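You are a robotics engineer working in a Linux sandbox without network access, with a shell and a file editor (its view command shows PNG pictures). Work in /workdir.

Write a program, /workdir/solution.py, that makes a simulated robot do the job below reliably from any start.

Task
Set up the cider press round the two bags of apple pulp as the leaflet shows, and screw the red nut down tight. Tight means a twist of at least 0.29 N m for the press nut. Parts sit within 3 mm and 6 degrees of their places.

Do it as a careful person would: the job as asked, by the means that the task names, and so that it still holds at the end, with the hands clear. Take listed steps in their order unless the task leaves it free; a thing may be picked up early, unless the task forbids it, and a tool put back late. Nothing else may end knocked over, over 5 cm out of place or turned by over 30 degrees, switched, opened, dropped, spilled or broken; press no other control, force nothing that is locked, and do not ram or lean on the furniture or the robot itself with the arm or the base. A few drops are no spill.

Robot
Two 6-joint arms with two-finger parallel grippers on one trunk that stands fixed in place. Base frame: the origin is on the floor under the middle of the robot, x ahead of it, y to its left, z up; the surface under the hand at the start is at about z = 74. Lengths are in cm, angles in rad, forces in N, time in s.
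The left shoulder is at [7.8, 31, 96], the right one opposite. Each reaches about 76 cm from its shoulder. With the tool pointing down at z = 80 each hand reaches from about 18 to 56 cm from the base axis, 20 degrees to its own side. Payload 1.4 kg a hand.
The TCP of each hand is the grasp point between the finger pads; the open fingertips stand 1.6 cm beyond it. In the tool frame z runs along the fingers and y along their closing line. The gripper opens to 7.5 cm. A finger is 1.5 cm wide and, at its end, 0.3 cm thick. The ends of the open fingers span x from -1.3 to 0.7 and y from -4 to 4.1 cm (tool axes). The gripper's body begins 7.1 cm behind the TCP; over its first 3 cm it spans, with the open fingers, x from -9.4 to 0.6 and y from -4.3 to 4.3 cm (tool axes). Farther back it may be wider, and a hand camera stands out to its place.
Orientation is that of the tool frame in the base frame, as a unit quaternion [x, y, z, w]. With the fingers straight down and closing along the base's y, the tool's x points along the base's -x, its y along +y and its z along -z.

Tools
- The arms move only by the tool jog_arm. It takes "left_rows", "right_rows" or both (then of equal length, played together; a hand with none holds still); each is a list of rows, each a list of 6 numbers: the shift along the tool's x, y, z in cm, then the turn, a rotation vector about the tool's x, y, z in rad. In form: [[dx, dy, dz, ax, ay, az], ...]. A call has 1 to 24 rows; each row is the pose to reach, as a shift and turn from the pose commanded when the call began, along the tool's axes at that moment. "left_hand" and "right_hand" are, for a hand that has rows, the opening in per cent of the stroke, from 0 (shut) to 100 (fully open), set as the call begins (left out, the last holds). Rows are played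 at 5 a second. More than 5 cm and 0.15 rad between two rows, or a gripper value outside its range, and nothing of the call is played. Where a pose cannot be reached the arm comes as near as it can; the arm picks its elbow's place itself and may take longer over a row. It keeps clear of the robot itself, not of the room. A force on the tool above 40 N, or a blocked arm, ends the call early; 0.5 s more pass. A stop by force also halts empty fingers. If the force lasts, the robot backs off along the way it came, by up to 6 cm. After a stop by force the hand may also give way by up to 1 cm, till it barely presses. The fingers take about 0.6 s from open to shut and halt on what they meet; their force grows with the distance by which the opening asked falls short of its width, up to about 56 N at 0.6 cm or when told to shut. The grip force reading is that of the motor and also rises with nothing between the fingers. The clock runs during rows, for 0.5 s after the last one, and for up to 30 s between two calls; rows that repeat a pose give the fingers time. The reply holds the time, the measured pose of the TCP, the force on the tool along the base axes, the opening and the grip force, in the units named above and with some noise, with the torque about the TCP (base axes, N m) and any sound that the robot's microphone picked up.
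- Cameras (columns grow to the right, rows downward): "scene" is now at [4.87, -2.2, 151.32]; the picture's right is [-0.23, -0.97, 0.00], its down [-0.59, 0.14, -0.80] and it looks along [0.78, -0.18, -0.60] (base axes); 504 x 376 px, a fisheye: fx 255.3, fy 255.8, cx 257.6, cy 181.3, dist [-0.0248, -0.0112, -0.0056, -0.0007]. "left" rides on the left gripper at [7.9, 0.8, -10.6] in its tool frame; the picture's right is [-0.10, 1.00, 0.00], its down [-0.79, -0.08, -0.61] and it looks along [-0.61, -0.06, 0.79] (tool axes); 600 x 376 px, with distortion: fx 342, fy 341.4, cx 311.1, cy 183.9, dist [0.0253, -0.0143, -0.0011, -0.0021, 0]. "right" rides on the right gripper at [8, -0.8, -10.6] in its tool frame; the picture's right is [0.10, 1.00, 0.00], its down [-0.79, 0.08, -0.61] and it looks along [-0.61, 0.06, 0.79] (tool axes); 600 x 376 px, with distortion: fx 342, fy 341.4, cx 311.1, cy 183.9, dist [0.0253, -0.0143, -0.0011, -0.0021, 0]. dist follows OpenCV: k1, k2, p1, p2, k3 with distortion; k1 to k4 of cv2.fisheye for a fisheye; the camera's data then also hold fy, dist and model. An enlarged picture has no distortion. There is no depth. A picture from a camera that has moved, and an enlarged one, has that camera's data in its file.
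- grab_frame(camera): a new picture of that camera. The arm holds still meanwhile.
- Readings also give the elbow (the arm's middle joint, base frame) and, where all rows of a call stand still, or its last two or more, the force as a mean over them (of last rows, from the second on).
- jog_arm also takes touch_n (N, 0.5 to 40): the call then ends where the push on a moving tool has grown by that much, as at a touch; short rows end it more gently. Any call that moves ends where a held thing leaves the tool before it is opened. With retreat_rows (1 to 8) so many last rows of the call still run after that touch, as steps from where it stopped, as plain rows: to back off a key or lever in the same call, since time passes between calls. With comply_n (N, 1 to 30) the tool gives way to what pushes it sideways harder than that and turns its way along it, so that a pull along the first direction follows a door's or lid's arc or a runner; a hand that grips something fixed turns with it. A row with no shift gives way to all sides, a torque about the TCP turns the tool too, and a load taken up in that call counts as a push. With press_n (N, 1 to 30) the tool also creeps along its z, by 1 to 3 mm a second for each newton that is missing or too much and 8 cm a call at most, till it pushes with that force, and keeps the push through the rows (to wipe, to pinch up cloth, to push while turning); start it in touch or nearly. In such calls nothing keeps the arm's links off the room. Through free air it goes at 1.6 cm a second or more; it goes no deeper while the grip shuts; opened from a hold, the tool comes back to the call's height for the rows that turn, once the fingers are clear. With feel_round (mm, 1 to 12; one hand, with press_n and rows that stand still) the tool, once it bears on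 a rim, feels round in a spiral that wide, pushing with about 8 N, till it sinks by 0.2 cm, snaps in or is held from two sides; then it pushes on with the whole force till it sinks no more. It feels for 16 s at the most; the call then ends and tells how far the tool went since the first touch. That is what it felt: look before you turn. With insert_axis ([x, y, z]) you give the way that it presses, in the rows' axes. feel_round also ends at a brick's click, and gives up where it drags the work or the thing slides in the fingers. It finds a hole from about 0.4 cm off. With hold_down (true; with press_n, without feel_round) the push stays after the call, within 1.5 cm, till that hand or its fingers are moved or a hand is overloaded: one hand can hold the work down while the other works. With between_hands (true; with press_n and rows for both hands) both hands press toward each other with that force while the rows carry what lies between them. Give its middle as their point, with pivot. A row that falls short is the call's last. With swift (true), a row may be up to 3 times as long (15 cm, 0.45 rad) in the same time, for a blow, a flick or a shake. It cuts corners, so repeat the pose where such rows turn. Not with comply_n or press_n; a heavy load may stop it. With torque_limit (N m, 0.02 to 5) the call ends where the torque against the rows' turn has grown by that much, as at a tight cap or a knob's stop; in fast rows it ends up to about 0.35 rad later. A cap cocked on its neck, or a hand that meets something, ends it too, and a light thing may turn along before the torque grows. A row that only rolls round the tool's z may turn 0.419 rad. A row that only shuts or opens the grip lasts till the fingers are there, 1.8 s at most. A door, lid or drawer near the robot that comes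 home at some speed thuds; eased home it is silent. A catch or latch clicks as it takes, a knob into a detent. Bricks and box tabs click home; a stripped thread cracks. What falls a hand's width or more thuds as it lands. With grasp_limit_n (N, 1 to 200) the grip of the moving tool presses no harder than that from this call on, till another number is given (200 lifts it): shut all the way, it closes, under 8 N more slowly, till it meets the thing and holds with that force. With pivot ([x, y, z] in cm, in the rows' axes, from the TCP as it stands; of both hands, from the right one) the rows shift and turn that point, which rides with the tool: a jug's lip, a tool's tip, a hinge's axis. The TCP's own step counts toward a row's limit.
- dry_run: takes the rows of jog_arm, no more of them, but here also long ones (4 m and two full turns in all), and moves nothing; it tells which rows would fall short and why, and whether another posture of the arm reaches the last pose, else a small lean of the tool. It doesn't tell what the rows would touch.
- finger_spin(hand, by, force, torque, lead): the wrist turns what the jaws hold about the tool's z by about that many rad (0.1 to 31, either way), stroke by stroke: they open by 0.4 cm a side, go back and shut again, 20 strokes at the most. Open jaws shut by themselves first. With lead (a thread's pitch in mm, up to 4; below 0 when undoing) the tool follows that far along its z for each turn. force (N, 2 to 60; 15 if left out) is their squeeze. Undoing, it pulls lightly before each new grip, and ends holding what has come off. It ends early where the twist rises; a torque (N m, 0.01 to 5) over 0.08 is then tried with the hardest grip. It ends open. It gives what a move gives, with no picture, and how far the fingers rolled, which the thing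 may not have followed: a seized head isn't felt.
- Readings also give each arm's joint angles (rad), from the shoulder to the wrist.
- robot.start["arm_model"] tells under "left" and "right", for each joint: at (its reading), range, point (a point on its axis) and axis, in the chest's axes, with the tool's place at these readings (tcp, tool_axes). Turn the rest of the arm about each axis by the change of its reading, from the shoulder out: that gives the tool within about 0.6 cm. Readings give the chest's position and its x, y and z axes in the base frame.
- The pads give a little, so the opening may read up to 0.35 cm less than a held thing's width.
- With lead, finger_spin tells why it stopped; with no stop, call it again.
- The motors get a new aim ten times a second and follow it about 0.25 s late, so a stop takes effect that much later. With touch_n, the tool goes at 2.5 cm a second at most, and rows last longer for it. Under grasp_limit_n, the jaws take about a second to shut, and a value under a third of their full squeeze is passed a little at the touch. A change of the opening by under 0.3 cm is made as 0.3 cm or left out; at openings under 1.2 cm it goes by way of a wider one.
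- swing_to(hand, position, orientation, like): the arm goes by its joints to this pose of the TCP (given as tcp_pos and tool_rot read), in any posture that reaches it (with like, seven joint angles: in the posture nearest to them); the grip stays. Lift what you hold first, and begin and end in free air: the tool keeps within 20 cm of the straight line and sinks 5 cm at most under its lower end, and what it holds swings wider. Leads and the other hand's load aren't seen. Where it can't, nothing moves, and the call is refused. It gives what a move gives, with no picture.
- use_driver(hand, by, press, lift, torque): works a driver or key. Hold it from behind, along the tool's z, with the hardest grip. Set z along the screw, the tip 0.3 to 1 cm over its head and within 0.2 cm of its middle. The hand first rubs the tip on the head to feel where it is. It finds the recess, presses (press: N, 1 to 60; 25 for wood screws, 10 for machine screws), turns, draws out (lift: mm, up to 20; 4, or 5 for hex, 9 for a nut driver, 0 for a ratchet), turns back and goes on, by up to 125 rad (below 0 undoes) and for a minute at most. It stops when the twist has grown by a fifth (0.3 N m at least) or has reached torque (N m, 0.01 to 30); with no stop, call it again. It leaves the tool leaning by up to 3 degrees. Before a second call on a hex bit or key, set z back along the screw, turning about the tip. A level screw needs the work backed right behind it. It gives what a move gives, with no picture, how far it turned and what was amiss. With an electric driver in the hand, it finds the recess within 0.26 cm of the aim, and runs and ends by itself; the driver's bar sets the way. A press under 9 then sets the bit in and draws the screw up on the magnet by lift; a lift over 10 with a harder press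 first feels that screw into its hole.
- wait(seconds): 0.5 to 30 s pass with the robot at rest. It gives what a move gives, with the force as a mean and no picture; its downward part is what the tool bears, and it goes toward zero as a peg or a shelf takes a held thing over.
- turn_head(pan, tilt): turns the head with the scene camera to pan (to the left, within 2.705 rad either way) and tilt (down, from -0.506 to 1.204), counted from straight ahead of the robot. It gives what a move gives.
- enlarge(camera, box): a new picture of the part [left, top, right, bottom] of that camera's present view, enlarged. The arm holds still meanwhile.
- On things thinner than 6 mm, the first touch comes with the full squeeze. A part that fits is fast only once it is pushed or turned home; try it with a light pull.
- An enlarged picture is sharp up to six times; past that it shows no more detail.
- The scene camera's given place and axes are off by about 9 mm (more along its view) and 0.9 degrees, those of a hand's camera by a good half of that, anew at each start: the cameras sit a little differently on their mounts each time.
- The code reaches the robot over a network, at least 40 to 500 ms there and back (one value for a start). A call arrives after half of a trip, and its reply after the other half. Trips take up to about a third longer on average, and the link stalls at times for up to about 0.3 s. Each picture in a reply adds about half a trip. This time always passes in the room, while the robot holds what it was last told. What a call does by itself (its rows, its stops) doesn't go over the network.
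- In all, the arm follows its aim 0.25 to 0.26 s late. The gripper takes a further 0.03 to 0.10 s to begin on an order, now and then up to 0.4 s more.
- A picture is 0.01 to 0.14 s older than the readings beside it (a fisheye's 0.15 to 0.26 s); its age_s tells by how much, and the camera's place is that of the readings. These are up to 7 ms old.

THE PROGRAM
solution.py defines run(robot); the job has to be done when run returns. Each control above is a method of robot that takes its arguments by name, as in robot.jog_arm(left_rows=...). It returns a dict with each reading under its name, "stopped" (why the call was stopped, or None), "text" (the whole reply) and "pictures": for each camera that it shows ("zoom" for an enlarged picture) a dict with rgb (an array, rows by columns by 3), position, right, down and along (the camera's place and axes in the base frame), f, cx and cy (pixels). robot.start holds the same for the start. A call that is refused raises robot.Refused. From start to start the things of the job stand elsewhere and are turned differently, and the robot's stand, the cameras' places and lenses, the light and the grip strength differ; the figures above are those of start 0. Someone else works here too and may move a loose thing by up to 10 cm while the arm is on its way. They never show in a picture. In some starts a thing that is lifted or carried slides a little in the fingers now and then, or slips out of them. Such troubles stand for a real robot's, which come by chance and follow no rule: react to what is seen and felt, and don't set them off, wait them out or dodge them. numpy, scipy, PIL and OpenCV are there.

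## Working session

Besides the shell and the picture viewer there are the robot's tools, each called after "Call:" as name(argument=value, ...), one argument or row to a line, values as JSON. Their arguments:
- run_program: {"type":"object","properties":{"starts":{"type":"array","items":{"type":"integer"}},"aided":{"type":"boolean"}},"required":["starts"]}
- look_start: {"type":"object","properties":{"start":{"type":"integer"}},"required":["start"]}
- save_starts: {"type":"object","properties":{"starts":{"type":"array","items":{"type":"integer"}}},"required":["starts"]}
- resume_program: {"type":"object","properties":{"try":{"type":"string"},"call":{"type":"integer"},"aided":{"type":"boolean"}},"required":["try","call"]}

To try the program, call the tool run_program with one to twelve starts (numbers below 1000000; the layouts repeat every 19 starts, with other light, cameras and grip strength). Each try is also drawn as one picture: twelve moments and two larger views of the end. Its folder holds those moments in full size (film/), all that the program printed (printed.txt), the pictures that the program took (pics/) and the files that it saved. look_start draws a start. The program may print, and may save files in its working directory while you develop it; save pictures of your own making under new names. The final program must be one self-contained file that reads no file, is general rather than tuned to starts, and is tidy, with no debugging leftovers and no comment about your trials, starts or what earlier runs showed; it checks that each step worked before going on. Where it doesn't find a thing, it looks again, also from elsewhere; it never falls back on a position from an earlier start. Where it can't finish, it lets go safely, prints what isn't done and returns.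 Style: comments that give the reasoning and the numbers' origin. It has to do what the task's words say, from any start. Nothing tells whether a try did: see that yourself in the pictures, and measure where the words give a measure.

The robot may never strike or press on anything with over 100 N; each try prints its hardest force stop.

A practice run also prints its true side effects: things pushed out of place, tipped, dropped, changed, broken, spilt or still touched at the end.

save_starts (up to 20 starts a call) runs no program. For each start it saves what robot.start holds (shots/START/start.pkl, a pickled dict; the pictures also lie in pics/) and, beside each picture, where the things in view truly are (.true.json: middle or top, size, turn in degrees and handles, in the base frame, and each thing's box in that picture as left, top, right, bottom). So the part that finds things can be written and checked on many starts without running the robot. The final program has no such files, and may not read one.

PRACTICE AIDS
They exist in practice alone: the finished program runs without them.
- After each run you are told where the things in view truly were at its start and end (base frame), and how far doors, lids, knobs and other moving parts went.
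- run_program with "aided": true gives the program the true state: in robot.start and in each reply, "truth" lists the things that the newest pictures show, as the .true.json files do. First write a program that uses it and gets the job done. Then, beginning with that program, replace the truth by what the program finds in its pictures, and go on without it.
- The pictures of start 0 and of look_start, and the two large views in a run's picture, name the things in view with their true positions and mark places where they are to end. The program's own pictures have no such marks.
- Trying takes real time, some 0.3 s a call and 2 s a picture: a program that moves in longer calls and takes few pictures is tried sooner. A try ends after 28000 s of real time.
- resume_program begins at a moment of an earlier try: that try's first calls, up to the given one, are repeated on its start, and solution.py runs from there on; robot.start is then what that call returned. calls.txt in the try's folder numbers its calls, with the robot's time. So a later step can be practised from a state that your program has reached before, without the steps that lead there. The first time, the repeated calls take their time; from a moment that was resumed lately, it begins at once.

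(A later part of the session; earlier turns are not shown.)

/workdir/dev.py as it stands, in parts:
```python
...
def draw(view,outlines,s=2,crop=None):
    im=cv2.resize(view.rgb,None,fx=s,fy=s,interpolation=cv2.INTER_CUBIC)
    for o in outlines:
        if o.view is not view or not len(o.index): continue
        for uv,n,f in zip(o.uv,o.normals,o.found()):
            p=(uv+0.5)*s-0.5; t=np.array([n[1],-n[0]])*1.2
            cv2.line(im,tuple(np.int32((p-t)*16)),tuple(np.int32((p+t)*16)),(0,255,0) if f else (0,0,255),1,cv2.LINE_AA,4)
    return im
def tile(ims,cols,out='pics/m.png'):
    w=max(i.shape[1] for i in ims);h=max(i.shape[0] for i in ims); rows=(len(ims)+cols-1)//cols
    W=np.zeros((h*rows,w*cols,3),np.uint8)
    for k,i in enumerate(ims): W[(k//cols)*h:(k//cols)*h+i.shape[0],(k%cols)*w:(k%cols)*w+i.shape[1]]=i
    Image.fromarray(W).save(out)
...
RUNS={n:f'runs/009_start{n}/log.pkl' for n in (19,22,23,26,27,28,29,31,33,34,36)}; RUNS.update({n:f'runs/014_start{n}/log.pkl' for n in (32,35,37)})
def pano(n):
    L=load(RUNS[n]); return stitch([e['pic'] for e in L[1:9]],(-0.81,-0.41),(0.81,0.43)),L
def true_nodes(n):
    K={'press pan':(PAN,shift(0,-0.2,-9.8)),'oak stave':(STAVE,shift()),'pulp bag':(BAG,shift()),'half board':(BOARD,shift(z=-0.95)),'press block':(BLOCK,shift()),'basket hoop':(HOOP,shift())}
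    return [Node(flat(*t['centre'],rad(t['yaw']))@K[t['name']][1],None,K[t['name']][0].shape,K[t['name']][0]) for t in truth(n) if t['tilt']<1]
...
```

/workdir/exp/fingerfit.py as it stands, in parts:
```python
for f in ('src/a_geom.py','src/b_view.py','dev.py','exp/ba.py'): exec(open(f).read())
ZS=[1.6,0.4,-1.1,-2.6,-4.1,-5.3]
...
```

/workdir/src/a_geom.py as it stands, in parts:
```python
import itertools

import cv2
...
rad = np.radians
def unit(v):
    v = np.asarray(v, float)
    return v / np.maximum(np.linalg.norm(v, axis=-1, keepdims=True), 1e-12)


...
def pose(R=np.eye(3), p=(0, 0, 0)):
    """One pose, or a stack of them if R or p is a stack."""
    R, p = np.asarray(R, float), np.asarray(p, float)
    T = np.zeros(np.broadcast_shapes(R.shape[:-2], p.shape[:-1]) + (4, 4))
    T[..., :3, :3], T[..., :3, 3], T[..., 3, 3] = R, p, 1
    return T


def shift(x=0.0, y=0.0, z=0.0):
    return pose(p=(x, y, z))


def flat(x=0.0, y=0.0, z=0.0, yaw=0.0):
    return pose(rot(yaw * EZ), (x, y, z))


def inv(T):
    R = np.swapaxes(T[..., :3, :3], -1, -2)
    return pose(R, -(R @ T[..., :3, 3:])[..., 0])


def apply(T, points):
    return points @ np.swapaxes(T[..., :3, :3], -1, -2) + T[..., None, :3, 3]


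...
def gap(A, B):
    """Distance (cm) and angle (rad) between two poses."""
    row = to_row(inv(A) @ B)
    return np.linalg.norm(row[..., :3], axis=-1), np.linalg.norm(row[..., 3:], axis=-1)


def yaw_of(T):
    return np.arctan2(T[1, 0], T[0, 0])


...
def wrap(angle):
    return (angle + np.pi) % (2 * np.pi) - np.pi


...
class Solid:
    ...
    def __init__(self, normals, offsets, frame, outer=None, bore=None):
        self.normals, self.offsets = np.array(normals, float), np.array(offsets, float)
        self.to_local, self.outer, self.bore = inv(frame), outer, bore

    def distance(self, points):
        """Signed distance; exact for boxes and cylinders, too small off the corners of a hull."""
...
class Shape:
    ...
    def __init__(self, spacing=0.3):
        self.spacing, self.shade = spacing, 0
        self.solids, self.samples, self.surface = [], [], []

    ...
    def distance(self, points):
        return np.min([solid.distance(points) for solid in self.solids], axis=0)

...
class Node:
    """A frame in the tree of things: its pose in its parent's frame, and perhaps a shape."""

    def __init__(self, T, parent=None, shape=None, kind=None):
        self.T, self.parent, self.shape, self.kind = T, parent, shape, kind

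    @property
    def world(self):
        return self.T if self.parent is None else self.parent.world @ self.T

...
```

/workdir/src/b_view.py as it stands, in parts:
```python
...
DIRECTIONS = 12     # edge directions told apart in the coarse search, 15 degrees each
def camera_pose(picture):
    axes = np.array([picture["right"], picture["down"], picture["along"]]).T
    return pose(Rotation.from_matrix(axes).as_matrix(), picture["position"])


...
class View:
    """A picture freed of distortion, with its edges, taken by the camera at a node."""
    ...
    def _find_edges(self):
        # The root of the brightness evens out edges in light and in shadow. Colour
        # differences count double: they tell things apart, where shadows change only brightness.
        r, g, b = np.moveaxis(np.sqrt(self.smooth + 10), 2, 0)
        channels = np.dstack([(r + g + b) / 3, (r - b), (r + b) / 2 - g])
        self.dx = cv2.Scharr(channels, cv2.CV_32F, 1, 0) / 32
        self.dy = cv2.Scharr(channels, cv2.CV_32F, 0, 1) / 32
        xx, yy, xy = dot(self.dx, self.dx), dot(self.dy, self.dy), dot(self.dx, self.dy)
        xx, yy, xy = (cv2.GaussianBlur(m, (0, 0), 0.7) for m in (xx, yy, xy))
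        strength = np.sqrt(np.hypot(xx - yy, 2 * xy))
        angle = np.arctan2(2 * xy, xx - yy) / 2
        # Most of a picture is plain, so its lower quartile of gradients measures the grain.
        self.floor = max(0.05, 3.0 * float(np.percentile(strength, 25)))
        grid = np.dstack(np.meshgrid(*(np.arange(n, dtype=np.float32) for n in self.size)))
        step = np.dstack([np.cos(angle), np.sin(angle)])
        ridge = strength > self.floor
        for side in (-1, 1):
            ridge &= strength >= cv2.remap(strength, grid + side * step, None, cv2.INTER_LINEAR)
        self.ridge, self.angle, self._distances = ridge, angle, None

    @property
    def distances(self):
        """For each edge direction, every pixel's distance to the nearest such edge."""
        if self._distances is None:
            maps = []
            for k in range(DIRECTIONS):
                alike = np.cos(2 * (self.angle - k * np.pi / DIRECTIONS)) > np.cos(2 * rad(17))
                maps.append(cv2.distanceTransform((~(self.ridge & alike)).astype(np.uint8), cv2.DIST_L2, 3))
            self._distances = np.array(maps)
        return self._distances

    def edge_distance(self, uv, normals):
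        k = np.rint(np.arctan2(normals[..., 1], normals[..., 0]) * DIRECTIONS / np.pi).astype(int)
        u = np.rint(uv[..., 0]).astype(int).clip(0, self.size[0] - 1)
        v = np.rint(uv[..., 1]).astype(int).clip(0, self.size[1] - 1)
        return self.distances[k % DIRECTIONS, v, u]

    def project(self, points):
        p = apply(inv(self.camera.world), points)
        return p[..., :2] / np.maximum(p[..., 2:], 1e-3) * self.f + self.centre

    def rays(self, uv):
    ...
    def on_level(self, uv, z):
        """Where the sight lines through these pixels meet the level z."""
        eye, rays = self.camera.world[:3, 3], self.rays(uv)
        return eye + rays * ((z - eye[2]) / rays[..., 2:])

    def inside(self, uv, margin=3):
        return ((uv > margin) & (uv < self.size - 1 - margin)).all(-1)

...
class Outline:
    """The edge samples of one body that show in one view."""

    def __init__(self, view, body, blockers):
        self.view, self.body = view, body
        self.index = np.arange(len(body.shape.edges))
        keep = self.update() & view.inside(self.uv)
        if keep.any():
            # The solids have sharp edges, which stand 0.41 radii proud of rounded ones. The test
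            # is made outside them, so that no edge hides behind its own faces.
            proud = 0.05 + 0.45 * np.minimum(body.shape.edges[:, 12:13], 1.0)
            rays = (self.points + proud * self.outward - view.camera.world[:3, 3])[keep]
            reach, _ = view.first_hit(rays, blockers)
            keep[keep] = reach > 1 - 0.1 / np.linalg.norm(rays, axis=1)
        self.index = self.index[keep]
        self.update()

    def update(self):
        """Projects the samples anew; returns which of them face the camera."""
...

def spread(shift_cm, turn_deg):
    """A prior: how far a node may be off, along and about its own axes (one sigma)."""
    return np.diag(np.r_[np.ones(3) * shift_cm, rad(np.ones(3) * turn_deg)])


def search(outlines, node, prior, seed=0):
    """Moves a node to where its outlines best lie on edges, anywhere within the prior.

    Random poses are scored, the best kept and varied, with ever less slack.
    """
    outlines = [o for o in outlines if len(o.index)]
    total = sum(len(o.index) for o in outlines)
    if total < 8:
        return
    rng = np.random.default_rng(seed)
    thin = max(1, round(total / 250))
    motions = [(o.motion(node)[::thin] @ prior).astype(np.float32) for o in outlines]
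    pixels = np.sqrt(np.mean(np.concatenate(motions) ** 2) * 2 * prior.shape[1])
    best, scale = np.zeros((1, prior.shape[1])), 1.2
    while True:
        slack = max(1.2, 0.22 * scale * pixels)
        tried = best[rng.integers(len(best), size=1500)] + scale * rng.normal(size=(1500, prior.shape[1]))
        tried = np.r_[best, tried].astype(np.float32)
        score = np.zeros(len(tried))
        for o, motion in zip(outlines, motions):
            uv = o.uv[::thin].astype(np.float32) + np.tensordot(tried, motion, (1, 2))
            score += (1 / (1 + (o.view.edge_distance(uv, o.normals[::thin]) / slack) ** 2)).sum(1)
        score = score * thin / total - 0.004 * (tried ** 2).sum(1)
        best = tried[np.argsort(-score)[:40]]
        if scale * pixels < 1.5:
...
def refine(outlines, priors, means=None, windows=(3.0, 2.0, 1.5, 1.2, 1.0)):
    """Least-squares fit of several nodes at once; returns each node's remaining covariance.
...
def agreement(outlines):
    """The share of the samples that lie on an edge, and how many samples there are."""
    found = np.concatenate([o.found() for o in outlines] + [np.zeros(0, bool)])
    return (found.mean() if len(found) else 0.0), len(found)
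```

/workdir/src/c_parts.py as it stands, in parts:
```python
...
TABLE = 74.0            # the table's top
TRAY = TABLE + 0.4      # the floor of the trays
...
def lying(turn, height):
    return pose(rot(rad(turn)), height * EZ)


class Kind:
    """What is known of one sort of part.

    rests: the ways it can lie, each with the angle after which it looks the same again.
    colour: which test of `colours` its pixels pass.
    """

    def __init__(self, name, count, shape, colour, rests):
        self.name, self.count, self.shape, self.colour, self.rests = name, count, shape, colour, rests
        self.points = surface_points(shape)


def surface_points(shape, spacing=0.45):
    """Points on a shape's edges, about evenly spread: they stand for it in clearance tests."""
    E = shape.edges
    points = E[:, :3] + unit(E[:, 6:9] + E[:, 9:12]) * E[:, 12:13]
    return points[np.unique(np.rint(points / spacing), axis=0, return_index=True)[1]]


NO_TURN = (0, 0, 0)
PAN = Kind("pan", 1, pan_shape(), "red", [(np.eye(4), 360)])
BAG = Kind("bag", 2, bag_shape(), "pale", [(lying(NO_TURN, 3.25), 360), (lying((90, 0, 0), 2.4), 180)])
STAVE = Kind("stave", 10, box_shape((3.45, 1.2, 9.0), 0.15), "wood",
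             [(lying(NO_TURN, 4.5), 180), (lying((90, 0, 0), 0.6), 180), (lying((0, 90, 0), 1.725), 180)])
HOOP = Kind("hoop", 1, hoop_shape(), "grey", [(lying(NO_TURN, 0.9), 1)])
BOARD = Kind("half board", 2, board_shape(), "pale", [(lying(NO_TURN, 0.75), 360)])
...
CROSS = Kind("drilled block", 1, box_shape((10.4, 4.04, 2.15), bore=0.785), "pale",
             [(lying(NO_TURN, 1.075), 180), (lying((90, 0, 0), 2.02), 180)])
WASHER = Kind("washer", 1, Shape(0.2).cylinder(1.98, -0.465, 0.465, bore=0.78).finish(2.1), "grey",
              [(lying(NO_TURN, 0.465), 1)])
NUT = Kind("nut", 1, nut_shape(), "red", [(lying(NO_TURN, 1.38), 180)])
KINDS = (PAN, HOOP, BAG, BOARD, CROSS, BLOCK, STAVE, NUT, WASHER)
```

```bash
cd /workdir; python - <<'E'
s=open('src/b_view.py').read()
a=s.index('def spread('); b=s.index('def search(')
s=s[:a]+'''def spread(shift_cm, turn_deg, T=np.eye(4)):
    """A prior: how far a node may be off, along and about its own axes (one sigma).

    With the node's pose T given, the numbers are meant along the world's axes instead.
    """
    sigmas = np.r_[np.ones(3) * shift_cm, rad(np.ones(3) * turn_deg)]
    return (np.kron(np.eye(2), T[:3, :3].T) * sigmas)[:, sigmas > 0]


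'''+s[b:]
s=s.replace('''        self.ridge, self.angle, self._distances = ridge, angle, None

    @property
    def distances(self):
        """For each edge direction, every pixel's distance to the nearest such edge."""
        if self._distances is None:
            maps = []
            for k in range(DIRECTIONS):
                alike = np.cos(2 * (self.angle - k * np.pi / DIRECTIONS)) > np.cos(2 * rad(17))
                maps.append(cv2.distanceTransform((~(self.ridge & alike)).astype(np.uint8), cv2.DIST_L2, 3))
            self._distances = np.array(maps)
        return self._distances

    def edge_distance(self, uv, normals):
        k = np.rint(np.arctan2(normals[..., 1], normals[..., 0]) * DIRECTIONS / np.pi).astype(int)
        u = np.rint(uv[..., 0]).astype(int).clip(0, self.size[0] - 1)
        v = np.rint(uv[..., 1]).astype(int).clip(0, self.size[1] - 1)
        return self.distances[k % DIRECTIONS, v, u]
''','''        self.ridge, self.angle = ridge, angle

    @functools.cached_property
    def distances(self):
        """For each edge direction, every pixel's distance to the nearest such edge."""
        maps = []
        for k in range(DIRECTIONS):
            alike = np.cos(2 * (self.angle - k * np.pi / DIRECTIONS)) > np.cos(2 * rad(17))
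            maps.append(cv2.distanceTransform((~(self.ridge & alike)).astype(np.uint8), cv2.DIST_L2, 3))
        return np.array(maps).ravel()

    @functools.cached_property
    def colours(self):
        """Coarse colour masks. They are taken relative to the table's wood, which cancels a colour cast."""
        r, g, b = np.moveaxis(np.log(self.smooth + 8), 2, 0)
        wood = (r - b > 0.35) & (r - 2 * g + b < 0.25) & (g > 4.2)
        r, g, b = (c - np.median(c[wood] if wood.any() else c) for c in (r, g, b))
        warmth, redness = r - b, r - 2 * g + b
        masks = dict(red=redness > 0.35, wood=(warmth > -0.33) & (redness < 0.3),
                     pale=(warmth > -0.68) & (warmth < -0.05) & (g > -0.4), grey=(warmth < -0.35) & (g < 0.4))
        return {name: mask.ravel() for name, mask in masks.items()}

    def pixel(self, uv):
        u, v = ((uv[..., k] + 0.5).astype(np.int32).clip(0, self.size[k] - 1) for k in (0, 1))
        return v * self.size[0] + u

    def edge_distance(self, uv, normals):
        k = np.rint(np.arctan2(normals[..., 1], normals[..., 0]) * DIRECTIONS / np.pi).astype(int)
        return self.distances[k % DIRECTIONS * self.size.prod() + self.pixel(uv)]
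''')
s=s.replace("def search(outlines, node, prior, seed=0):","def search(outlines, node, prior, tries=1500):").replace("default_rng(seed)","default_rng(0)").replace("size=1500)] + scale * rng.normal(size=(1500,","size=tries)] + scale * rng.normal(size=(tries,")
open('src/b_view.py','w').write(s)
s=open('src/a_geom.py').read()
s=s.replace("import itertools\n","import functools\nimport itertools\n",1)
s=s.replace('''    def __init__(self, T, parent=None, shape=None, kind=None):
        self.T, self.parent, self.shape, self.kind = T, parent, shape, kind
''','''    def __init__(self, T, parent=None, shape=None, kind=None):
        self.T, self.parent, self.kind = T, parent, kind
        self.shape = shape or (kind and kind.shape)
''')
open('src/a_geom.py','w').write(s)
E
cat >> src/d_survey.py <<'E'


WORK_AREA = np.array([[16.0, -62.0], [86.0, 62.0]])     # as much of the table as the arms can reach


def scan(view, kind, rest, period, area, level, most):
    """Slides a part's outline over the table in every turn; returns the poses that fit best."""
    step, cells = 0.3, 40                       # a patch of 12 cm: the part looks alike all over it
    patches = np.ceil((area[1] - area[0]) / (step * cells)).astype(int)
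    offsets = (np.indices((cells, cells)).reshape(2, -1).T - (cells - 1) / 2) * step
    camera, colour = view.camera.world, view.colours[kind.colour]
    moved = (offsets @ camera[:2, :3]).astype(np.float32)
    # Turns are so close that no point of the outline is more than about 0.3 cm off.
    width = np.linalg.norm(apply(rest, kind.points)[:, :2], axis=1).max()
    yaws = np.arange(0, rad(period), max(0.6 / width, rad(7.2)))
    best, best_yaw = np.zeros((2,) + tuple(patches * cells))
    node = Node(np.eye(4), kind=kind)
    for i, j in np.ndindex(*patches):
        middle = area[0] + (np.array([i, j]) * cells + (cells - 1) / 2) * step
        scores = np.zeros((len(yaws), cells * cells))
        for yaw, score in zip(yaws, scores):
            node.T = flat(*middle, level, yaw) @ rest
            outline = Outline(view, node, [node], clip=False)
            order = np.random.default_rng(0).permutation(len(outline.index))[:80]
            alive = np.arange(len(offsets))
            for some, counted in ((order[:14], 14), (order[14:], len(order))):
                p = apply(inv(camera), outline.points[some]).astype(np.float32) + moved[alive, None]
                uv = p[..., :2] / np.maximum(p[..., 2:], 1) * view.f + view.centre
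                normals = outline.normals[some]
                slack = 0.22 * view.f[0] / max(np.median(p[..., 2]), 1) if p.size else 1
                near = 1 / (1 + (view.edge_distance(uv, normals) / slack) ** 2)
                score[alive] += (near * view.inside(uv) * (0.3 + 0.7 * colour[view.pixel(uv - slack * normals)])).sum(1)
                alive = alive[score[alive] > 0.25 * counted]
            score /= max(len(order), 1)
        patch = np.s_[i * cells:(i + 1) * cells, j * cells:(j + 1) * cells]
        best[patch], best_yaw[patch] = (v.reshape(cells, cells) for v in (scores.max(0), yaws[scores.argmax(0)]))
    peaks = np.argwhere((best == cv2.dilate(best, np.ones((5, 5)))) & (best > 0.25))
    peaks = peaks[np.argsort(-best[tuple(peaks.T)])][:most]
    return [flat(*(area[0] + peak * step), level, best_yaw[tuple(peak)]) @ rest for peak in peaks]


def quality(outline):
    """How well a body explains the picture, from 0 to 1: edges on its outline and its colour within."""
    view, found = outline.view, outline.found()
    coloured = view.colours[outline.body.kind.colour][view.pixel(outline.uv - 3 * outline.normals)]
    # The few extra samples in the divisor count against a body of which little shows.
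    return (found * np.where(coloured | (outline.shade != 0), 1, 0.3)).sum() / (len(found) + 12)


def overlap(a, b):
    """How deep two parts reach into each other."""
    T = inv(a.world) @ b.world
    if np.linalg.norm(T[:3, 3]) > a.shape.reach + b.shape.reach:
        return 0.0
    return -min(a.shape.distance(apply(T, b.kind.points)).min(), b.shape.distance(apply(inv(T), a.kind.points)).min(),
                a.shape.distance(T[None, :3, 3]).min() if b.kind is not HOOP else 0)


def settle(view, node, others, prior):
    """Fits a part to a view, with the others in the way; returns its quality."""
    mean = node.T
    outline = Outline(view, node, others + [node])
    search([outline], node, prior, tries=300)
    outline = Outline(view, node, others + [node])
    refine([outline], {node: prior}, {node: mean}, (2.0, 1.5, 1.0))
    return quality(outline)


def detect(view, wanted, known, area=WORK_AREA, level=TRAY, fallen=False, least=0.45):
    """Finds parts in a view: of each kind as many as `wanted` says, besides the known bodies."""
    def prior(node):
        lean = 8 if fallen else 0
        return spread((0.3, 0.3, 1.0 if fallen else 0.0), (lean, lean, 5), node.T)

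    trials = {}
    for kind, number in wanted.items():
        for rest, period in kind.rests[:None if fallen else 1] * (number > 0):
            for T in scan(view, kind, rest, period, area, TABLE if kind is PAN else level, 4 + 4 * number):
                node = Node(T, kind=kind)
                trials[node] = settle(view, node, known, prior(node))
    found, wanted = [], dict(wanted)
    parts = [body for body in known if body.kind]
    trials = {node: q for node, q in trials.items() if all(overlap(node, body) < 0.3 for body in parts)}
    while trials and max(trials.values()) > least:
        # The best goes first; those near it are judged anew, as it may hide some of them.
        best = max(trials, key=trials.get)
        best.q = trials[best]
        found.append(best)
        wanted[best.kind] -= 1
        trials = {node: q for node, q in trials.items() if wanted[node.kind] and overlap(node, best) < 0.3 and node is not best}
        for node in trials:
            if gap(node.T, best.T)[0] < 12:
                trials[node] = settle(view, node, known + found, prior(node))
    detect.rest = trials
    return found
E
python - <<'E'
s=open('/workdir/src/b_view.py').read()
s=s.replace('''    def __init__(self, view, body, blockers):
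        self.view, self.body = view, body
        self.index = np.arange(len(body.shape.edges))
        keep = self.update() & view.inside(self.uv)''','''    def __init__(self, view, body, blockers, clip=True):
        self.view, self.body = view, body
        self.index = np.arange(len(body.shape.edges))
        keep = self.update() & (view.inside(self.uv) | (not clip))''')
open('/workdir/src/b_view.py','w').write(s)
E
cat > exp/dettest.py <<'E'
import glob
for f in sorted(glob.glob('src/*.py'))+['dev.py']: exec(open(f).read())
ims=[]
for n in [int(a) for a in sys.argv[1:]] or RUNS:
    t0=time.time(); P,L=pano(n); cam=Node(camera_pose(P)); v=View(P,cam); m=cam.T.copy()
    F=detect(v,{k:k.count for k in KINDS},[],least=0.3); t1=time.time()
    print(n,'%.1fs'%(t1-t0),' '.join('%s:%s'%(k.name[:5],','.join('%.0f'%(100*f.q) for f in F if f.kind is k)) for k in KINDS),[(k.kind.name,round(q,2)) for k,q in sorted(detect.rest.items(),key=lambda a:-a[1])[:2]])
    T=true_nodes(n); A=np.array([t.T[:2,3] for t in T if t.kind is STAVE]); Bq=np.array([f.T[:2,3] for f in F if f.kind is STAVE])
    d=(Bq[:,None]-A[None]).reshape(-1,2); d=d[np.linalg.norm(d,axis=1)<4]; off=d[np.argmax([(np.linalg.norm(d-x,axis=1)<0.6).sum() for x in d])]
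    for t in T:
        e=min([np.linalg.norm(f.T[:2,3]-off-t.T[:2,3]) for f in F if f.kind is t.kind]+[99])
        if e>(0.9 if t.kind is STAVE else 2.5): print('   MISS',t.kind.name,t.T[:2,3],e)
    ims.append(draw(v,[Outline(v,f,F) for f in F],1)[150:850,150:1750])
tile(ims[:2],1)
E
python exp/dettest.py 19 22
```

```text
19 64.6s pan:40 hoop:62 bag:75,67 half :35 drill:43 block:86,74 stave:87,85,77,76,70,70,69,71,68,67 nut:82 washe:87 []
   MISS stave [69.3  1.9] 1.470598711520099
   MISS stave [46.5 11. ] 5.13703029764524
   MISS half board [ 46.6 -45.2] 99
22 59.3s pan:69 hoop:89 bag:77,63 half :87,81 drill:89 block:87,86 stave:87,85,88,84,77,78,88,74,58,57 nut:82 washe:86 []
   MISS stave [58.5 28. ] 7.4702164532962625
   MISS stave [64.5 28. ] 1.5008606183308038
   MISS bag [61.5 34.4] 12.37698128361266
```

View /workdir/pics/m.png

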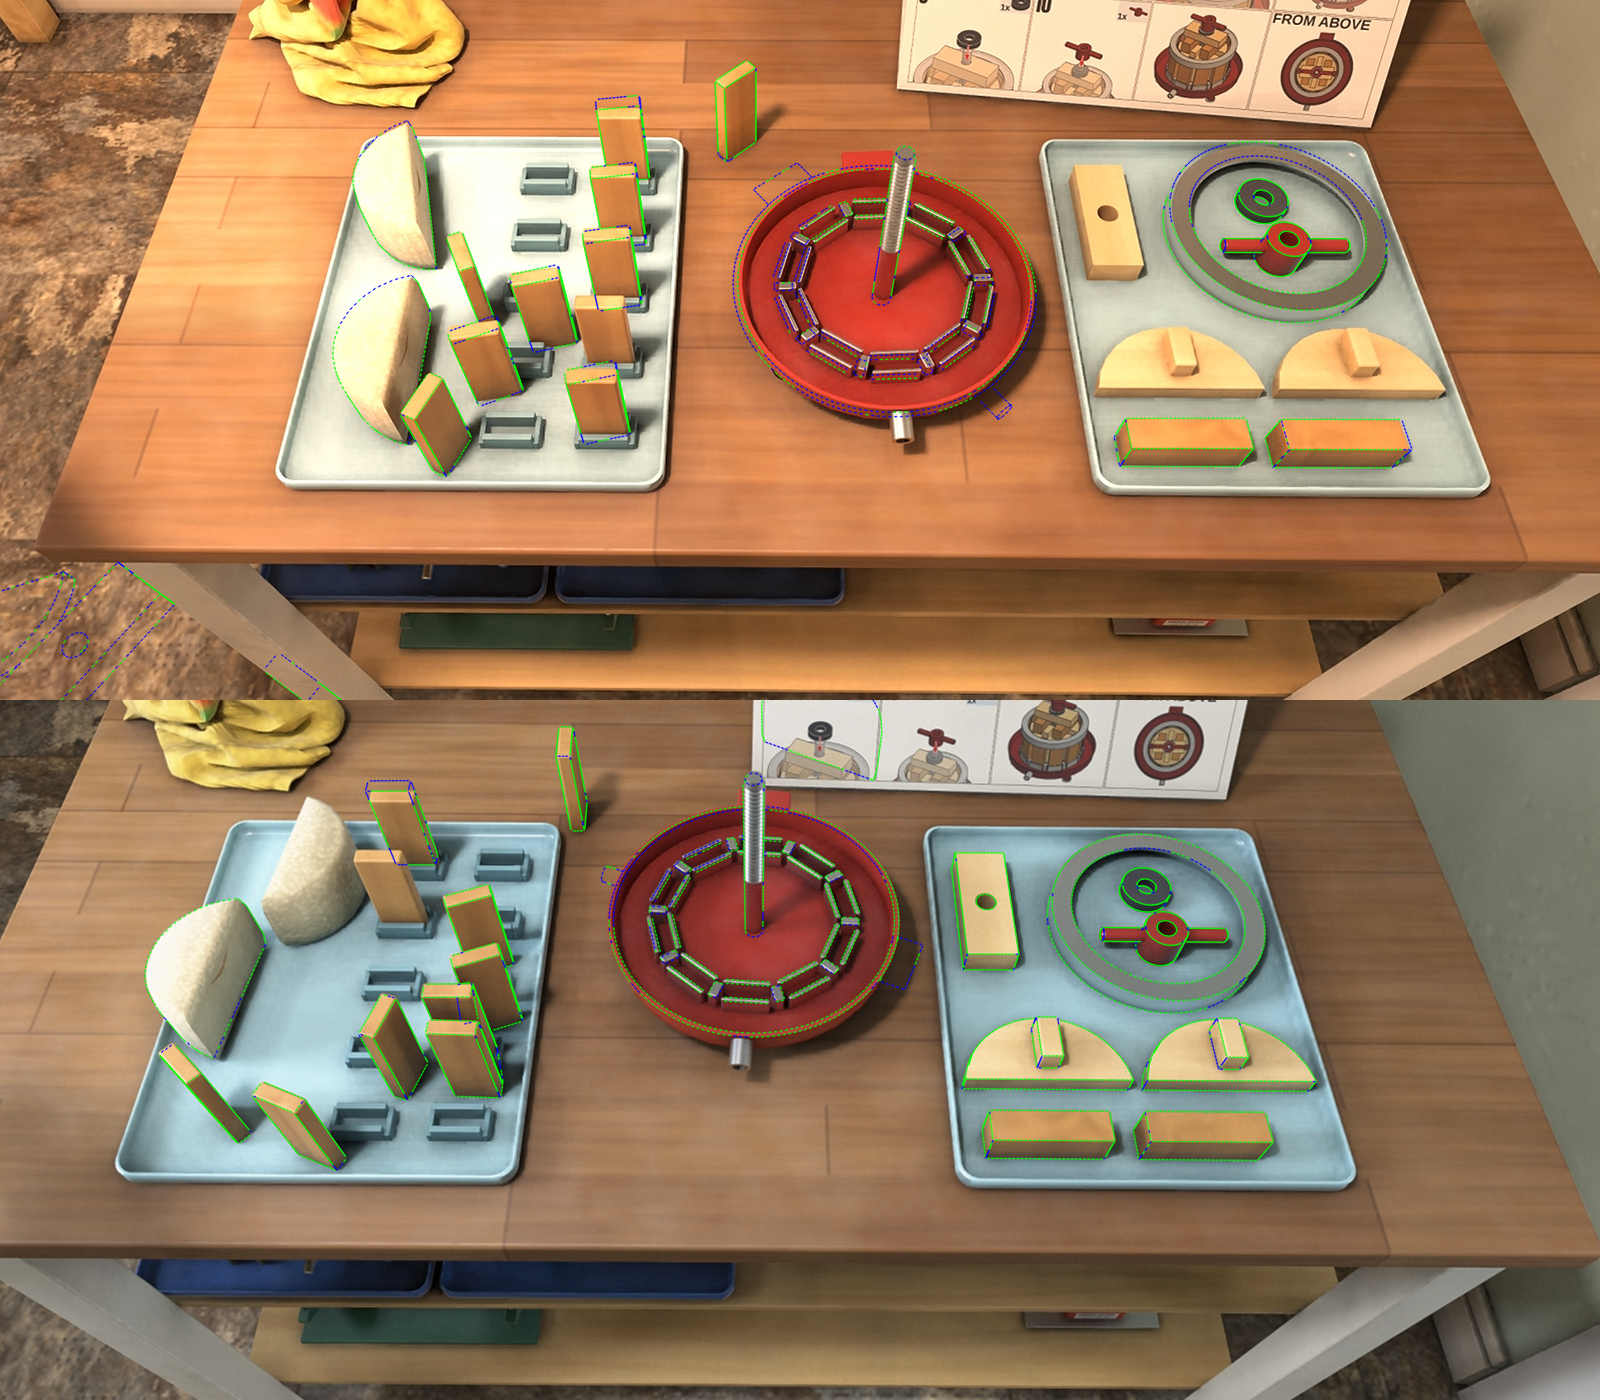

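```bash
cd /workdir; python - <<'E'
s=open('src/d_survey.py').read()
s=s[:s.index('def scan(')]+'''def scan(view, kind, rest, period, area, level, most):
    """Slides a part's outline over the table in every turn; returns the poses that fit best."""
    step, cells = 0.32, 44                      # patches of 14 cm: the part looks alike all over one
    patches = np.ceil((area[1] - area[0]) / (step * cells)).astype(int)
    offsets = (np.indices((cells, cells)).reshape(2, -1).T - (cells - 1) / 2) * step
    camera, colour = view.camera.world, view.colours[kind.colour]
    moved = (offsets @ camera[:2, :3]).astype(np.float32)
    # Turns lie so close that no point of the outline is more than about 0.3 cm off.
    width = np.linalg.norm(apply(rest, kind.points)[:, :2], axis=1).max()
    yaws = np.arange(0, rad(period), max(0.6 / width, rad(7.2)))
    best, best_yaw = np.zeros((2,) + tuple(patches * cells))
    node = Node(np.eye(4), kind=kind)
    for i, j in np.ndindex(*patches):
        middle = area[0] + (np.array([i, j]) * cells + (cells - 1) / 2) * step
        tops = view.project(np.c_[middle + offsets, np.full(len(offsets), level + rest[2, 3])])
        likely = np.flatnonzero(view.inside(tops) & (colour[view.pixel(tops)] | kind.hollow))
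        if not len(likely):
            continue
        scores = np.zeros((len(yaws), cells * cells))
        for yaw, score in zip(yaws, scores):
            node.T = flat(*middle, level, yaw) @ rest
            outline = Outline(view, node, [node], clip=False)
            order = np.random.default_rng(0).permutation(len(outline.index))[:80]
            points = apply(inv(camera), outline.points[order]).astype(np.float32)
            slack = np.float32(0.22 * view.f[0] / max(points[:, 2].mean(), 5))
            alive = likely
            for first, last in ((0, 7), (7, 20), (20, 80)):     # most places are given up early
                normals = outline.normals[order[first:last]].astype(np.float32)
                p = points[first:last] + moved[alive, None]
                uv = view.in_picture(p)
                near = 1 / (1 + (view.edge_distance(uv, normals) / slack) ** 2)
                if first:
                    near *= plain(view, uv, normals, slack, colour)
                score[alive] += near.sum(1)
                alive = alive[score[alive] > 0.27 * last]
            score /= len(order)
        patch = np.s_[i * cells:(i + 1) * cells, j * cells:(j + 1) * cells]
        best[patch] = scores.max(0).reshape(cells, cells)
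        best_yaw[patch] = yaws[scores.argmax(0)].reshape(cells, cells)
    peaks = np.argwhere((best == cv2.dilate(best, np.ones((5, 5)))) & (best > 0.25))
    peaks = peaks[np.argsort(-best[tuple(peaks.T)])][:most]
    return [flat(*(area[0] + peak * step), level, best_yaw[tuple(peak)]) @ rest for peak in peaks]


def plain(view, uv, normals, slack, colour):
    """Just inside a true outline lies the part's colour, and no second edge; in clutter, edges are everywhere."""
    inner = uv - 2.2 * slack * normals
    clear = np.minimum(view.edge_distance(inner, normals) / (1.5 * slack), 1)
    return (0.3 + 0.7 * colour[view.pixel(inner)]) * (0.2 + 0.8 * clear)


def quality(outline):
    """How well a part explains the picture, from 0 to 1."""
    view, found = outline.view, outline.found()
    weights = plain(view, outline.uv, outline.normals, 2.2, view.colours[outline.body.kind.colour])
    # The few extra samples in the divisor count against a part of which little shows.
    return (found * np.where(outline.shade != 0, 1, weights)).sum() / (len(found) + 10)


def overlap(a, b):
    """How deep two parts reach into each other."""
    T = inv(a.world) @ b.world
    if np.linalg.norm(T[:3, 3]) > a.shape.reach + b.shape.reach:
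        return 0.0
    # Points drawn in by a fifth also tell when two outlines coincide.
    return -min(one.shape.distance(apply(X, other.kind.points * scale)).min()
                for one, other, X in ((a, b, T), (b, a, inv(T)))
                for scale in ((1,) if other.kind.hollow else (1, 0.8, 0.3)))


def settle(view, node, others, prior):
    """Fits a part to a view, with the others in the way; returns its quality."""
    mean = node.T
    search([Outline(view, node, others + [node])], node, prior, tries=300)
    outline = Outline(view, node, others + [node])
    refine([outline], {node: prior}, {node: mean}, (2.0, 1.5, 1.0))
    return quality(outline)


def detect(view, wanted, known, area=WORK_AREA, level=TRAY, fallen=False, least=0.45):
    """Finds parts in a view: of each kind as many as `wanted` says, besides the known bodies."""
    def prior(node):
        lean = 8 if fallen else 0
        return spread((0.3, 0.3, 1.0 if fallen else 0.0), (lean, lean, 6), node.T)

    trials = {}
    for kind, number in wanted.items():
        for rest, period in kind.rests[:None if fallen else 1] * (number > 0):
            for T in scan(view, kind, rest, period, area, level, 8 + 4 * number):
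                node = Node(T, kind=kind)
                trials[node] = settle(view, node, known, prior(node))
    found, wanted = [], dict(wanted)
    trials = {node: q for node, q in trials.items() if all(overlap(node, b) < 0.3 for b in known if b.kind)}
    while trials and max(trials.values()) > least:
        # The best goes first; those near it are judged anew, as it may hide some of them.
        best = max(trials, key=trials.get)
        best.q = trials.pop(best)
        found.append(best)
        wanted[best.kind] -= 1
        for node in list(trials):
            if gap(node.T, best.T)[0] < 12 and overlap(node, best) < 0.3:
                trials[node] = settle(view, node, known + found, prior(node))
            if overlap(node, best) > 0.3 or not wanted[node.kind] and not DEBUG:
                del trials[node]
        if DEBUG:
            detect.rest.update({n: q for n, q in trials.items() if not wanted[n.kind]})
            trials = {n: q for n, q in trials.items() if wanted[n.kind]}
    return found


def find_pan(view, others=(), level_camera=False):
    """The pan, from the largest red patch; None if its outline doesn't fit there."""
    red = view.colours["red"].reshape(view.size[::-1]).astype(np.uint8)
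    count, labels, stats, _ = cv2.connectedComponentsWithStats(cv2.morphologyEx(red, cv2.MORPH_CLOSE, np.ones((15, 15))))
    if count < 2:
        return None
    uv = np.argwhere(labels == 1 + stats[1:, cv2.CC_STAT_AREA].argmax())[::7, ::-1]
    ground = view.on_level(uv.astype(float), TABLE + 4.5)[:, :2]
    middle = (ground.min(0) + ground.max(0)) / 2
    poses = scan(view, PAN, np.eye(4), 36, middle + [[-7], [7]], TABLE, 1)
    if not poses:
        return None
    pan = Node(poses[0], kind=PAN)
    bodies = list(others) + [pan]
    # With the camera not yet levelled, the pan seems tilted, and nearer or farther than it is.
    sight = pan.T[:3, :3].T @ unit(pan.T[:3, 3] - view.camera.world[:3, 3])
    loose = np.c_[spread((0.3, 0.3, 0), (1, 1, 3)), 1.5 * np.r_[sight, 0, 0, 0]]
    prior = loose if level_camera else spread((0.3, 0.3, 0), (0, 0, 3))
    for scale in (1, 0.3):
        search([Outline(view, pan, bodies)], pan, scale * prior)
    refine([Outline(view, pan, bodies)], {pan: prior})
    # The ten slots look alike, so only the tab and the spout tell which way it faces.
    turns = [pan.T @ flat(yaw=rad(36 * k)) for k in range(10)]

    def ends_found(T):
        outline = Outline(view, Node(T, kind=PAN), list(others) + [Node(T, kind=PAN)])
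        return (outline.found() & (np.abs(PAN.shape.edges[outline.index, 1]) > 11.4)).sum()

    pan.T = max(turns, key=ends_found)
    outline = Outline(view, pan, bodies)
    refine([outline], {pan: prior})
    if agreement([outline])[0] < 0.55:
        return None
    if level_camera:
        eye = view.camera.T[:3, 3]
        upright = pose(rot(np.cross(pan.T[:3, 2], EZ)))
        C = shift(*eye) @ upright @ shift(*-eye)
        C = shift(z=TABLE - (C @ pan.T)[2, 3]) @ C
        view.camera.T, pan.T = C @ view.camera.T, C @ pan.T
    return pan
'''
open('src/d_survey.py','w').write(s)
s=open('src/b_view.py').read()
s=s.replace('''    def project(self, points):
        p = apply(inv(self.camera.world), points)
        return p[..., :2] / np.maximum(p[..., 2:], 1e-3) * self.f + self.centre
''','''    def in_picture(self, p):
        """The pixels of points that are given in the camera's frame."""
        depth = np.maximum(p[..., 2], 0.5)
        return np.stack([p[..., k] / depth * float(self.f[k]) + float(self.centre[k]) for k in (0, 1)], -1)

    def project(self, points):
        return self.in_picture(apply(inv(self.camera.world), points))
''')
s=s.replace('''        keep = self.update() & (view.inside(self.uv) | (not clip))
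''','''        keep = self.update() & (view.inside(self.uv) | (not clip))
        if body.kind and body.kind.sunk:
            keep &= self.points[:, 2] > body.kind.sunk * (abs(body.world[2, 2]) > 0.9)
''')
s=s.replace("pale=(warmth > -0.68) & (warmth < -0.05) & (g > -0.4)","pale=(warmth > -0.72) & (warmth < 0.1) & (g > -0.6)")
s=s.replace("return v * self.size[0] + u","return v * int(self.size[0]) + u").replace("self.distances[k % DIRECTIONS * self.size.prod() + self.pixel(uv)]","self.distances.take(k % DIRECTIONS * self.size.prod() + self.pixel(uv))")
open('src/b_view.py','w').write(s)
s=open('src/c_parts.py').read()
s=s.replace('''    colour: which test of `colours` its pixels pass.
''','''    colour: which of a view's colour masks its pixels pass.
    hollow: whether one looks through it at its middle.
    sunk: the level up to which a holder may hide it while it stands.
''').replace('''colour, rests):
''','''colour, rests, hollow=False, sunk=None):
''').replace("        self.points = surface_points(shape)","        self.hollow, self.sunk, self.points = hollow, sunk, surface_points(shape)")
s=s.replace('"red", [(np.eye(4), 360)])','"red", [], hollow=True)').replace("1.725), 180)])","1.725), 180)],\n             sunk=TRAY + 1.4)").replace("(lying(NO_TURN, 0.9), 1)])","(lying(NO_TURN, 0.9), 1)], hollow=True)").replace("2.02), 180)])","2.02), 180)], hollow=True)").replace("0.465), 1)])","0.465), 1)], hollow=True)").replace("1.38), 180)])","1.38), 180)], hollow=True)").replace("KINDS = (PAN, HOOP,","KINDS = (HOOP,")
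open('src/c_parts.py','w').write(s)
s=open('exp/dettest.py').read()
s=s.replace("F=detect(v,{k:k.count for k in KINDS},[],least=0.3);","DEBUG=1; detect.rest={}; pan=find_pan(v,level_camera=True); F=[pan]+detect(v,{k:k.count for k in KINDS},[pan],least=0.3);")
s=s.replace("sorted(detect.rest.items(),key=lambda a:-a[1])[:2]])","sorted([a for a in detect.rest.items() if all(overlap(a[0],f)<0.3 for f in F)],key=lambda a:-a[1])[:2]],'pan %.2f'%agreement([Outline(v,pan,F)])[0])")
a=s.index("    T=true_nodes"); b=s.index("    ims.append")
s=s[:a]+'''    T=true_nodes(n); C=pan.T@inv([t for t in T if t.kind is PAN][0].T)
    for t in T:
        X=C@t.T; e,a=min([(np.linalg.norm(f.T[:2,3]-X[:2,3]),abs(np.degrees(wrap(2*(yaw_of(f.T)-yaw_of(X))))/2)*(t.kind is not HOOP)) for f in F if f.kind is t.kind]+[(99,0)])
        if e>0.7 or a>5: print('   MISS',t.kind.name,t.T[:2,3],'%.1f %.0f'%(e,a))
'''+s[b:]
s=s.replace("tile(ims[:2],1)","tile(ims[:2],1) if len(ims)<3 else 0")
open('exp/dettest.py','w').write(s)
E
export OMP_NUM_THREADS=1 OPENBLAS_NUM_THREADS=1; python exp/dettest.py 19 22 23 26 27 28 29 > /tmp/a.txt 2>&1 & python exp/dettest.py 31 32 33 34 35 36 37 > /tmp/b.txt 2>&1; wait; cat /tmp/a.txt /tmp/b.txt
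```

```text
19 19.1s hoop:78 bag:84,68 half :82,33 drill:83 block:89,86 stave:89,87,85,78,81,76,75,69,69,84 nut:84 washe:85 [('hoop', np.float64(0.78)), ('stave', np.float64(0.69))] pan 0.93
   MISS stave [44.1 19.5] 5.7 1
   MISS stave [40.5 11. ] 0.2 5
   MISS stave [58.5 11. ] 0.1 8
   MISS half board [ 46.6 -45.2] 13.4 0
22 16.3s hoop:80 bag:79,75 half :80,79 drill:79 block:84,80 stave:87,87,84,82,79,75,74,74,72,72 nut:81 washe:81 [('block', np.float64(0.59)), ('block', np.float64(0.54))] pan 0.89
23 16.5s hoop:83 bag:69,69 half :81,78 drill:80 block:88,85 stave:87,86,82,80,80,79,72,72,68,49 nut:82 washe:81 [('hoop', np.float64(0.82)), ('hoop', np.float64(0.82))] pan 0.92
   MISS stave [46.7 22.7] 0.5 38
26 19.5s hoop:81 bag:82,81 half :86,80 drill:77 block:86,81 stave:87,84,84,84,83,82,76,74,72,63 nut:82 washe:82 [('hoop', np.float64(0.8)), ('stave', np.float64(0.61))] pan 0.92
   MISS stave [41.5 13. ] 6.3 84
27 16.8s hoop:79 bag:79,51 half :78,74 drill:81 block:88,86 stave:89,85,84,81,80,79,77,77,75,65 nut:81 washe:79 [('hoop', np.float64(0.79)), ('stave', np.float64(0.53))] pan 0.92
28 17.8s hoop:81 bag:83,82 half :83,81 drill:77 block:85,77 stave:89,84,86,82,74,75,73,77,73,73 nut:79 washe:83 [('hoop', np.float64(0.81)), ('hoop', np.float64(0.81))] pan 0.88
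29 18.1s hoop:82 bag:84,74 half :85,81 drill:89 block:84,72 stave:90,87,87,85,81,79,81,86,72,72 nut:81 washe:83 [('block', np.float64(0.56)), ('stave', np.float64(0.53))] pan 0.93
   MISS stave [47.5 23. ] 5.8 2
31 18.7s hoop:83 bag:84,81 half :83,81 drill:79 block:84,83 stave:88,86,85,84,80,81,77,77,75,70 nut:83 washe:76 [('hoop', np.float64(0.83)), ('stave', np.float64(0.53))] pan 0.92
32 19.2s hoop:82 bag:84,79 half :83,80 drill:74 block:89,88 stave:86,79,77,74,72,82,64,68,73,64 nut:82 washe:83 [('block', np.float64(0.59)), ('block', np.float64(0.57))] pan 0.92
   MISS stave [76.8  1.7] 0.7 1
   MISS stave [39.9  7.8] 0.3 8
   MISS stave [61.5  8.7] 0.4 30
33 16.4s hoop:83 bag:51,43 half :78,78 drill:79 block:89,88 stave:88,84,83,83,81,79,77,71,71,70 nut:83 washe:81 [('hoop', np.float64(0.83)), ('hoop', np.float64(0.81))] pan 0.91
   MISS bag [29.9 39.6] 19.2 64
34 18.4s hoop:83 bag:79,83 half :78,78 drill:79 block:85,84 stave:83,84,80,86,77,72,71,63,43,39 nut:78 washe:81 [('hoop', np.float64(0.83)), ('bag', np.float64(0.52))] pan 0.92
   MISS stave [49.5 18. ] 0.1 14
   MISS stave [43.5 11. ] 0.2 13
   MISS stave [52.7 14.6] 0.1 11
35 15.5s hoop:85 bag:71,60 half :82,80 drill:75 block:86,85 stave:88,87,87,85,85,84,83,81,77,75 nut:83 washe:78 [('hoop', np.float64(0.85)), ('block', np.float64(0.52))] pan 0.68
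   MISS stave [23.2 35.6] 31.7 8
   MISS stave [29.  51.1] 48.2 40
   MISS stave [36.7 48.1] 48.1 28
   MISS stave [38.2 37.9] 40.0 35
   MISS stave [49.5 33. ] 43.9 61
   MISS stave [25.5 26. ] 23.3 61
   MISS stave [31.5 26. ] 26.4 61
   MISS stave [37.5 26. ] 30.3 61
   MISS stave [35.9 20.2] 25.3 59
   MISS stave [52.7 26.1] 40.6 0
   MISS hoop [ 44.6 -27.3] 55.6 0
   MISS bag [50.9 43.3] 69.0 60
   MISS half board [ 32.  -30.5] 49.6 61
   MISS block [ 24.3 -16.7] 46.3 61
   MISS bag [30. 43.] 55.9 24
36 17.2s hoop:80 bag:68,59 half :81,80 drill:80 block:86,85 stave:91,86,85,80,79,77,77,71,60,59 nut:82 washe:82 [('washer', np.float64(0.83)), ('washer', np.float64(0.82))] pan 0.92
   MISS stave [47.7 16.4] 0.3 17
37 18.4s hoop:83 bag:85,76 half :73,71 drill:84 block:52,49 stave:89,86,84,79,78,78,71,67,66,66 nut:81 washe:76 [('bag', np.float64(0.48)), ('bag', np.float64(0.48))] pan 0.92
   MISS stave [20.4 22.3] 2.7 22
   MISS stave [26.5 18. ] 4.8 7
   MISS stave [29.9 20. ] 6.1 28
   MISS stave [37.2 22.7] 3.6 78
   MISS stave [44.5 18. ] 2.8 54
   MISS stave [20.5 11. ] 5.9 7
   MISS stave [26.5 11. ] 7.4 7
   MISS stave [23.6 12.2] 4.9 15
   MISS stave [38.5 11. ] 6.3 8
   MISS stave [46.9 13.3] 5.6 6
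   MISS hoop [ 39.3 -42.5] 12.5 0
   MISS bag [40. 28.] 4.6 8
   MISS half board [ 26.6 -45.2] 13.4 7
   MISS block [ 19.5 -31. ] 12.2 7
   MISS bag [25. 28.] 6.3 8
```

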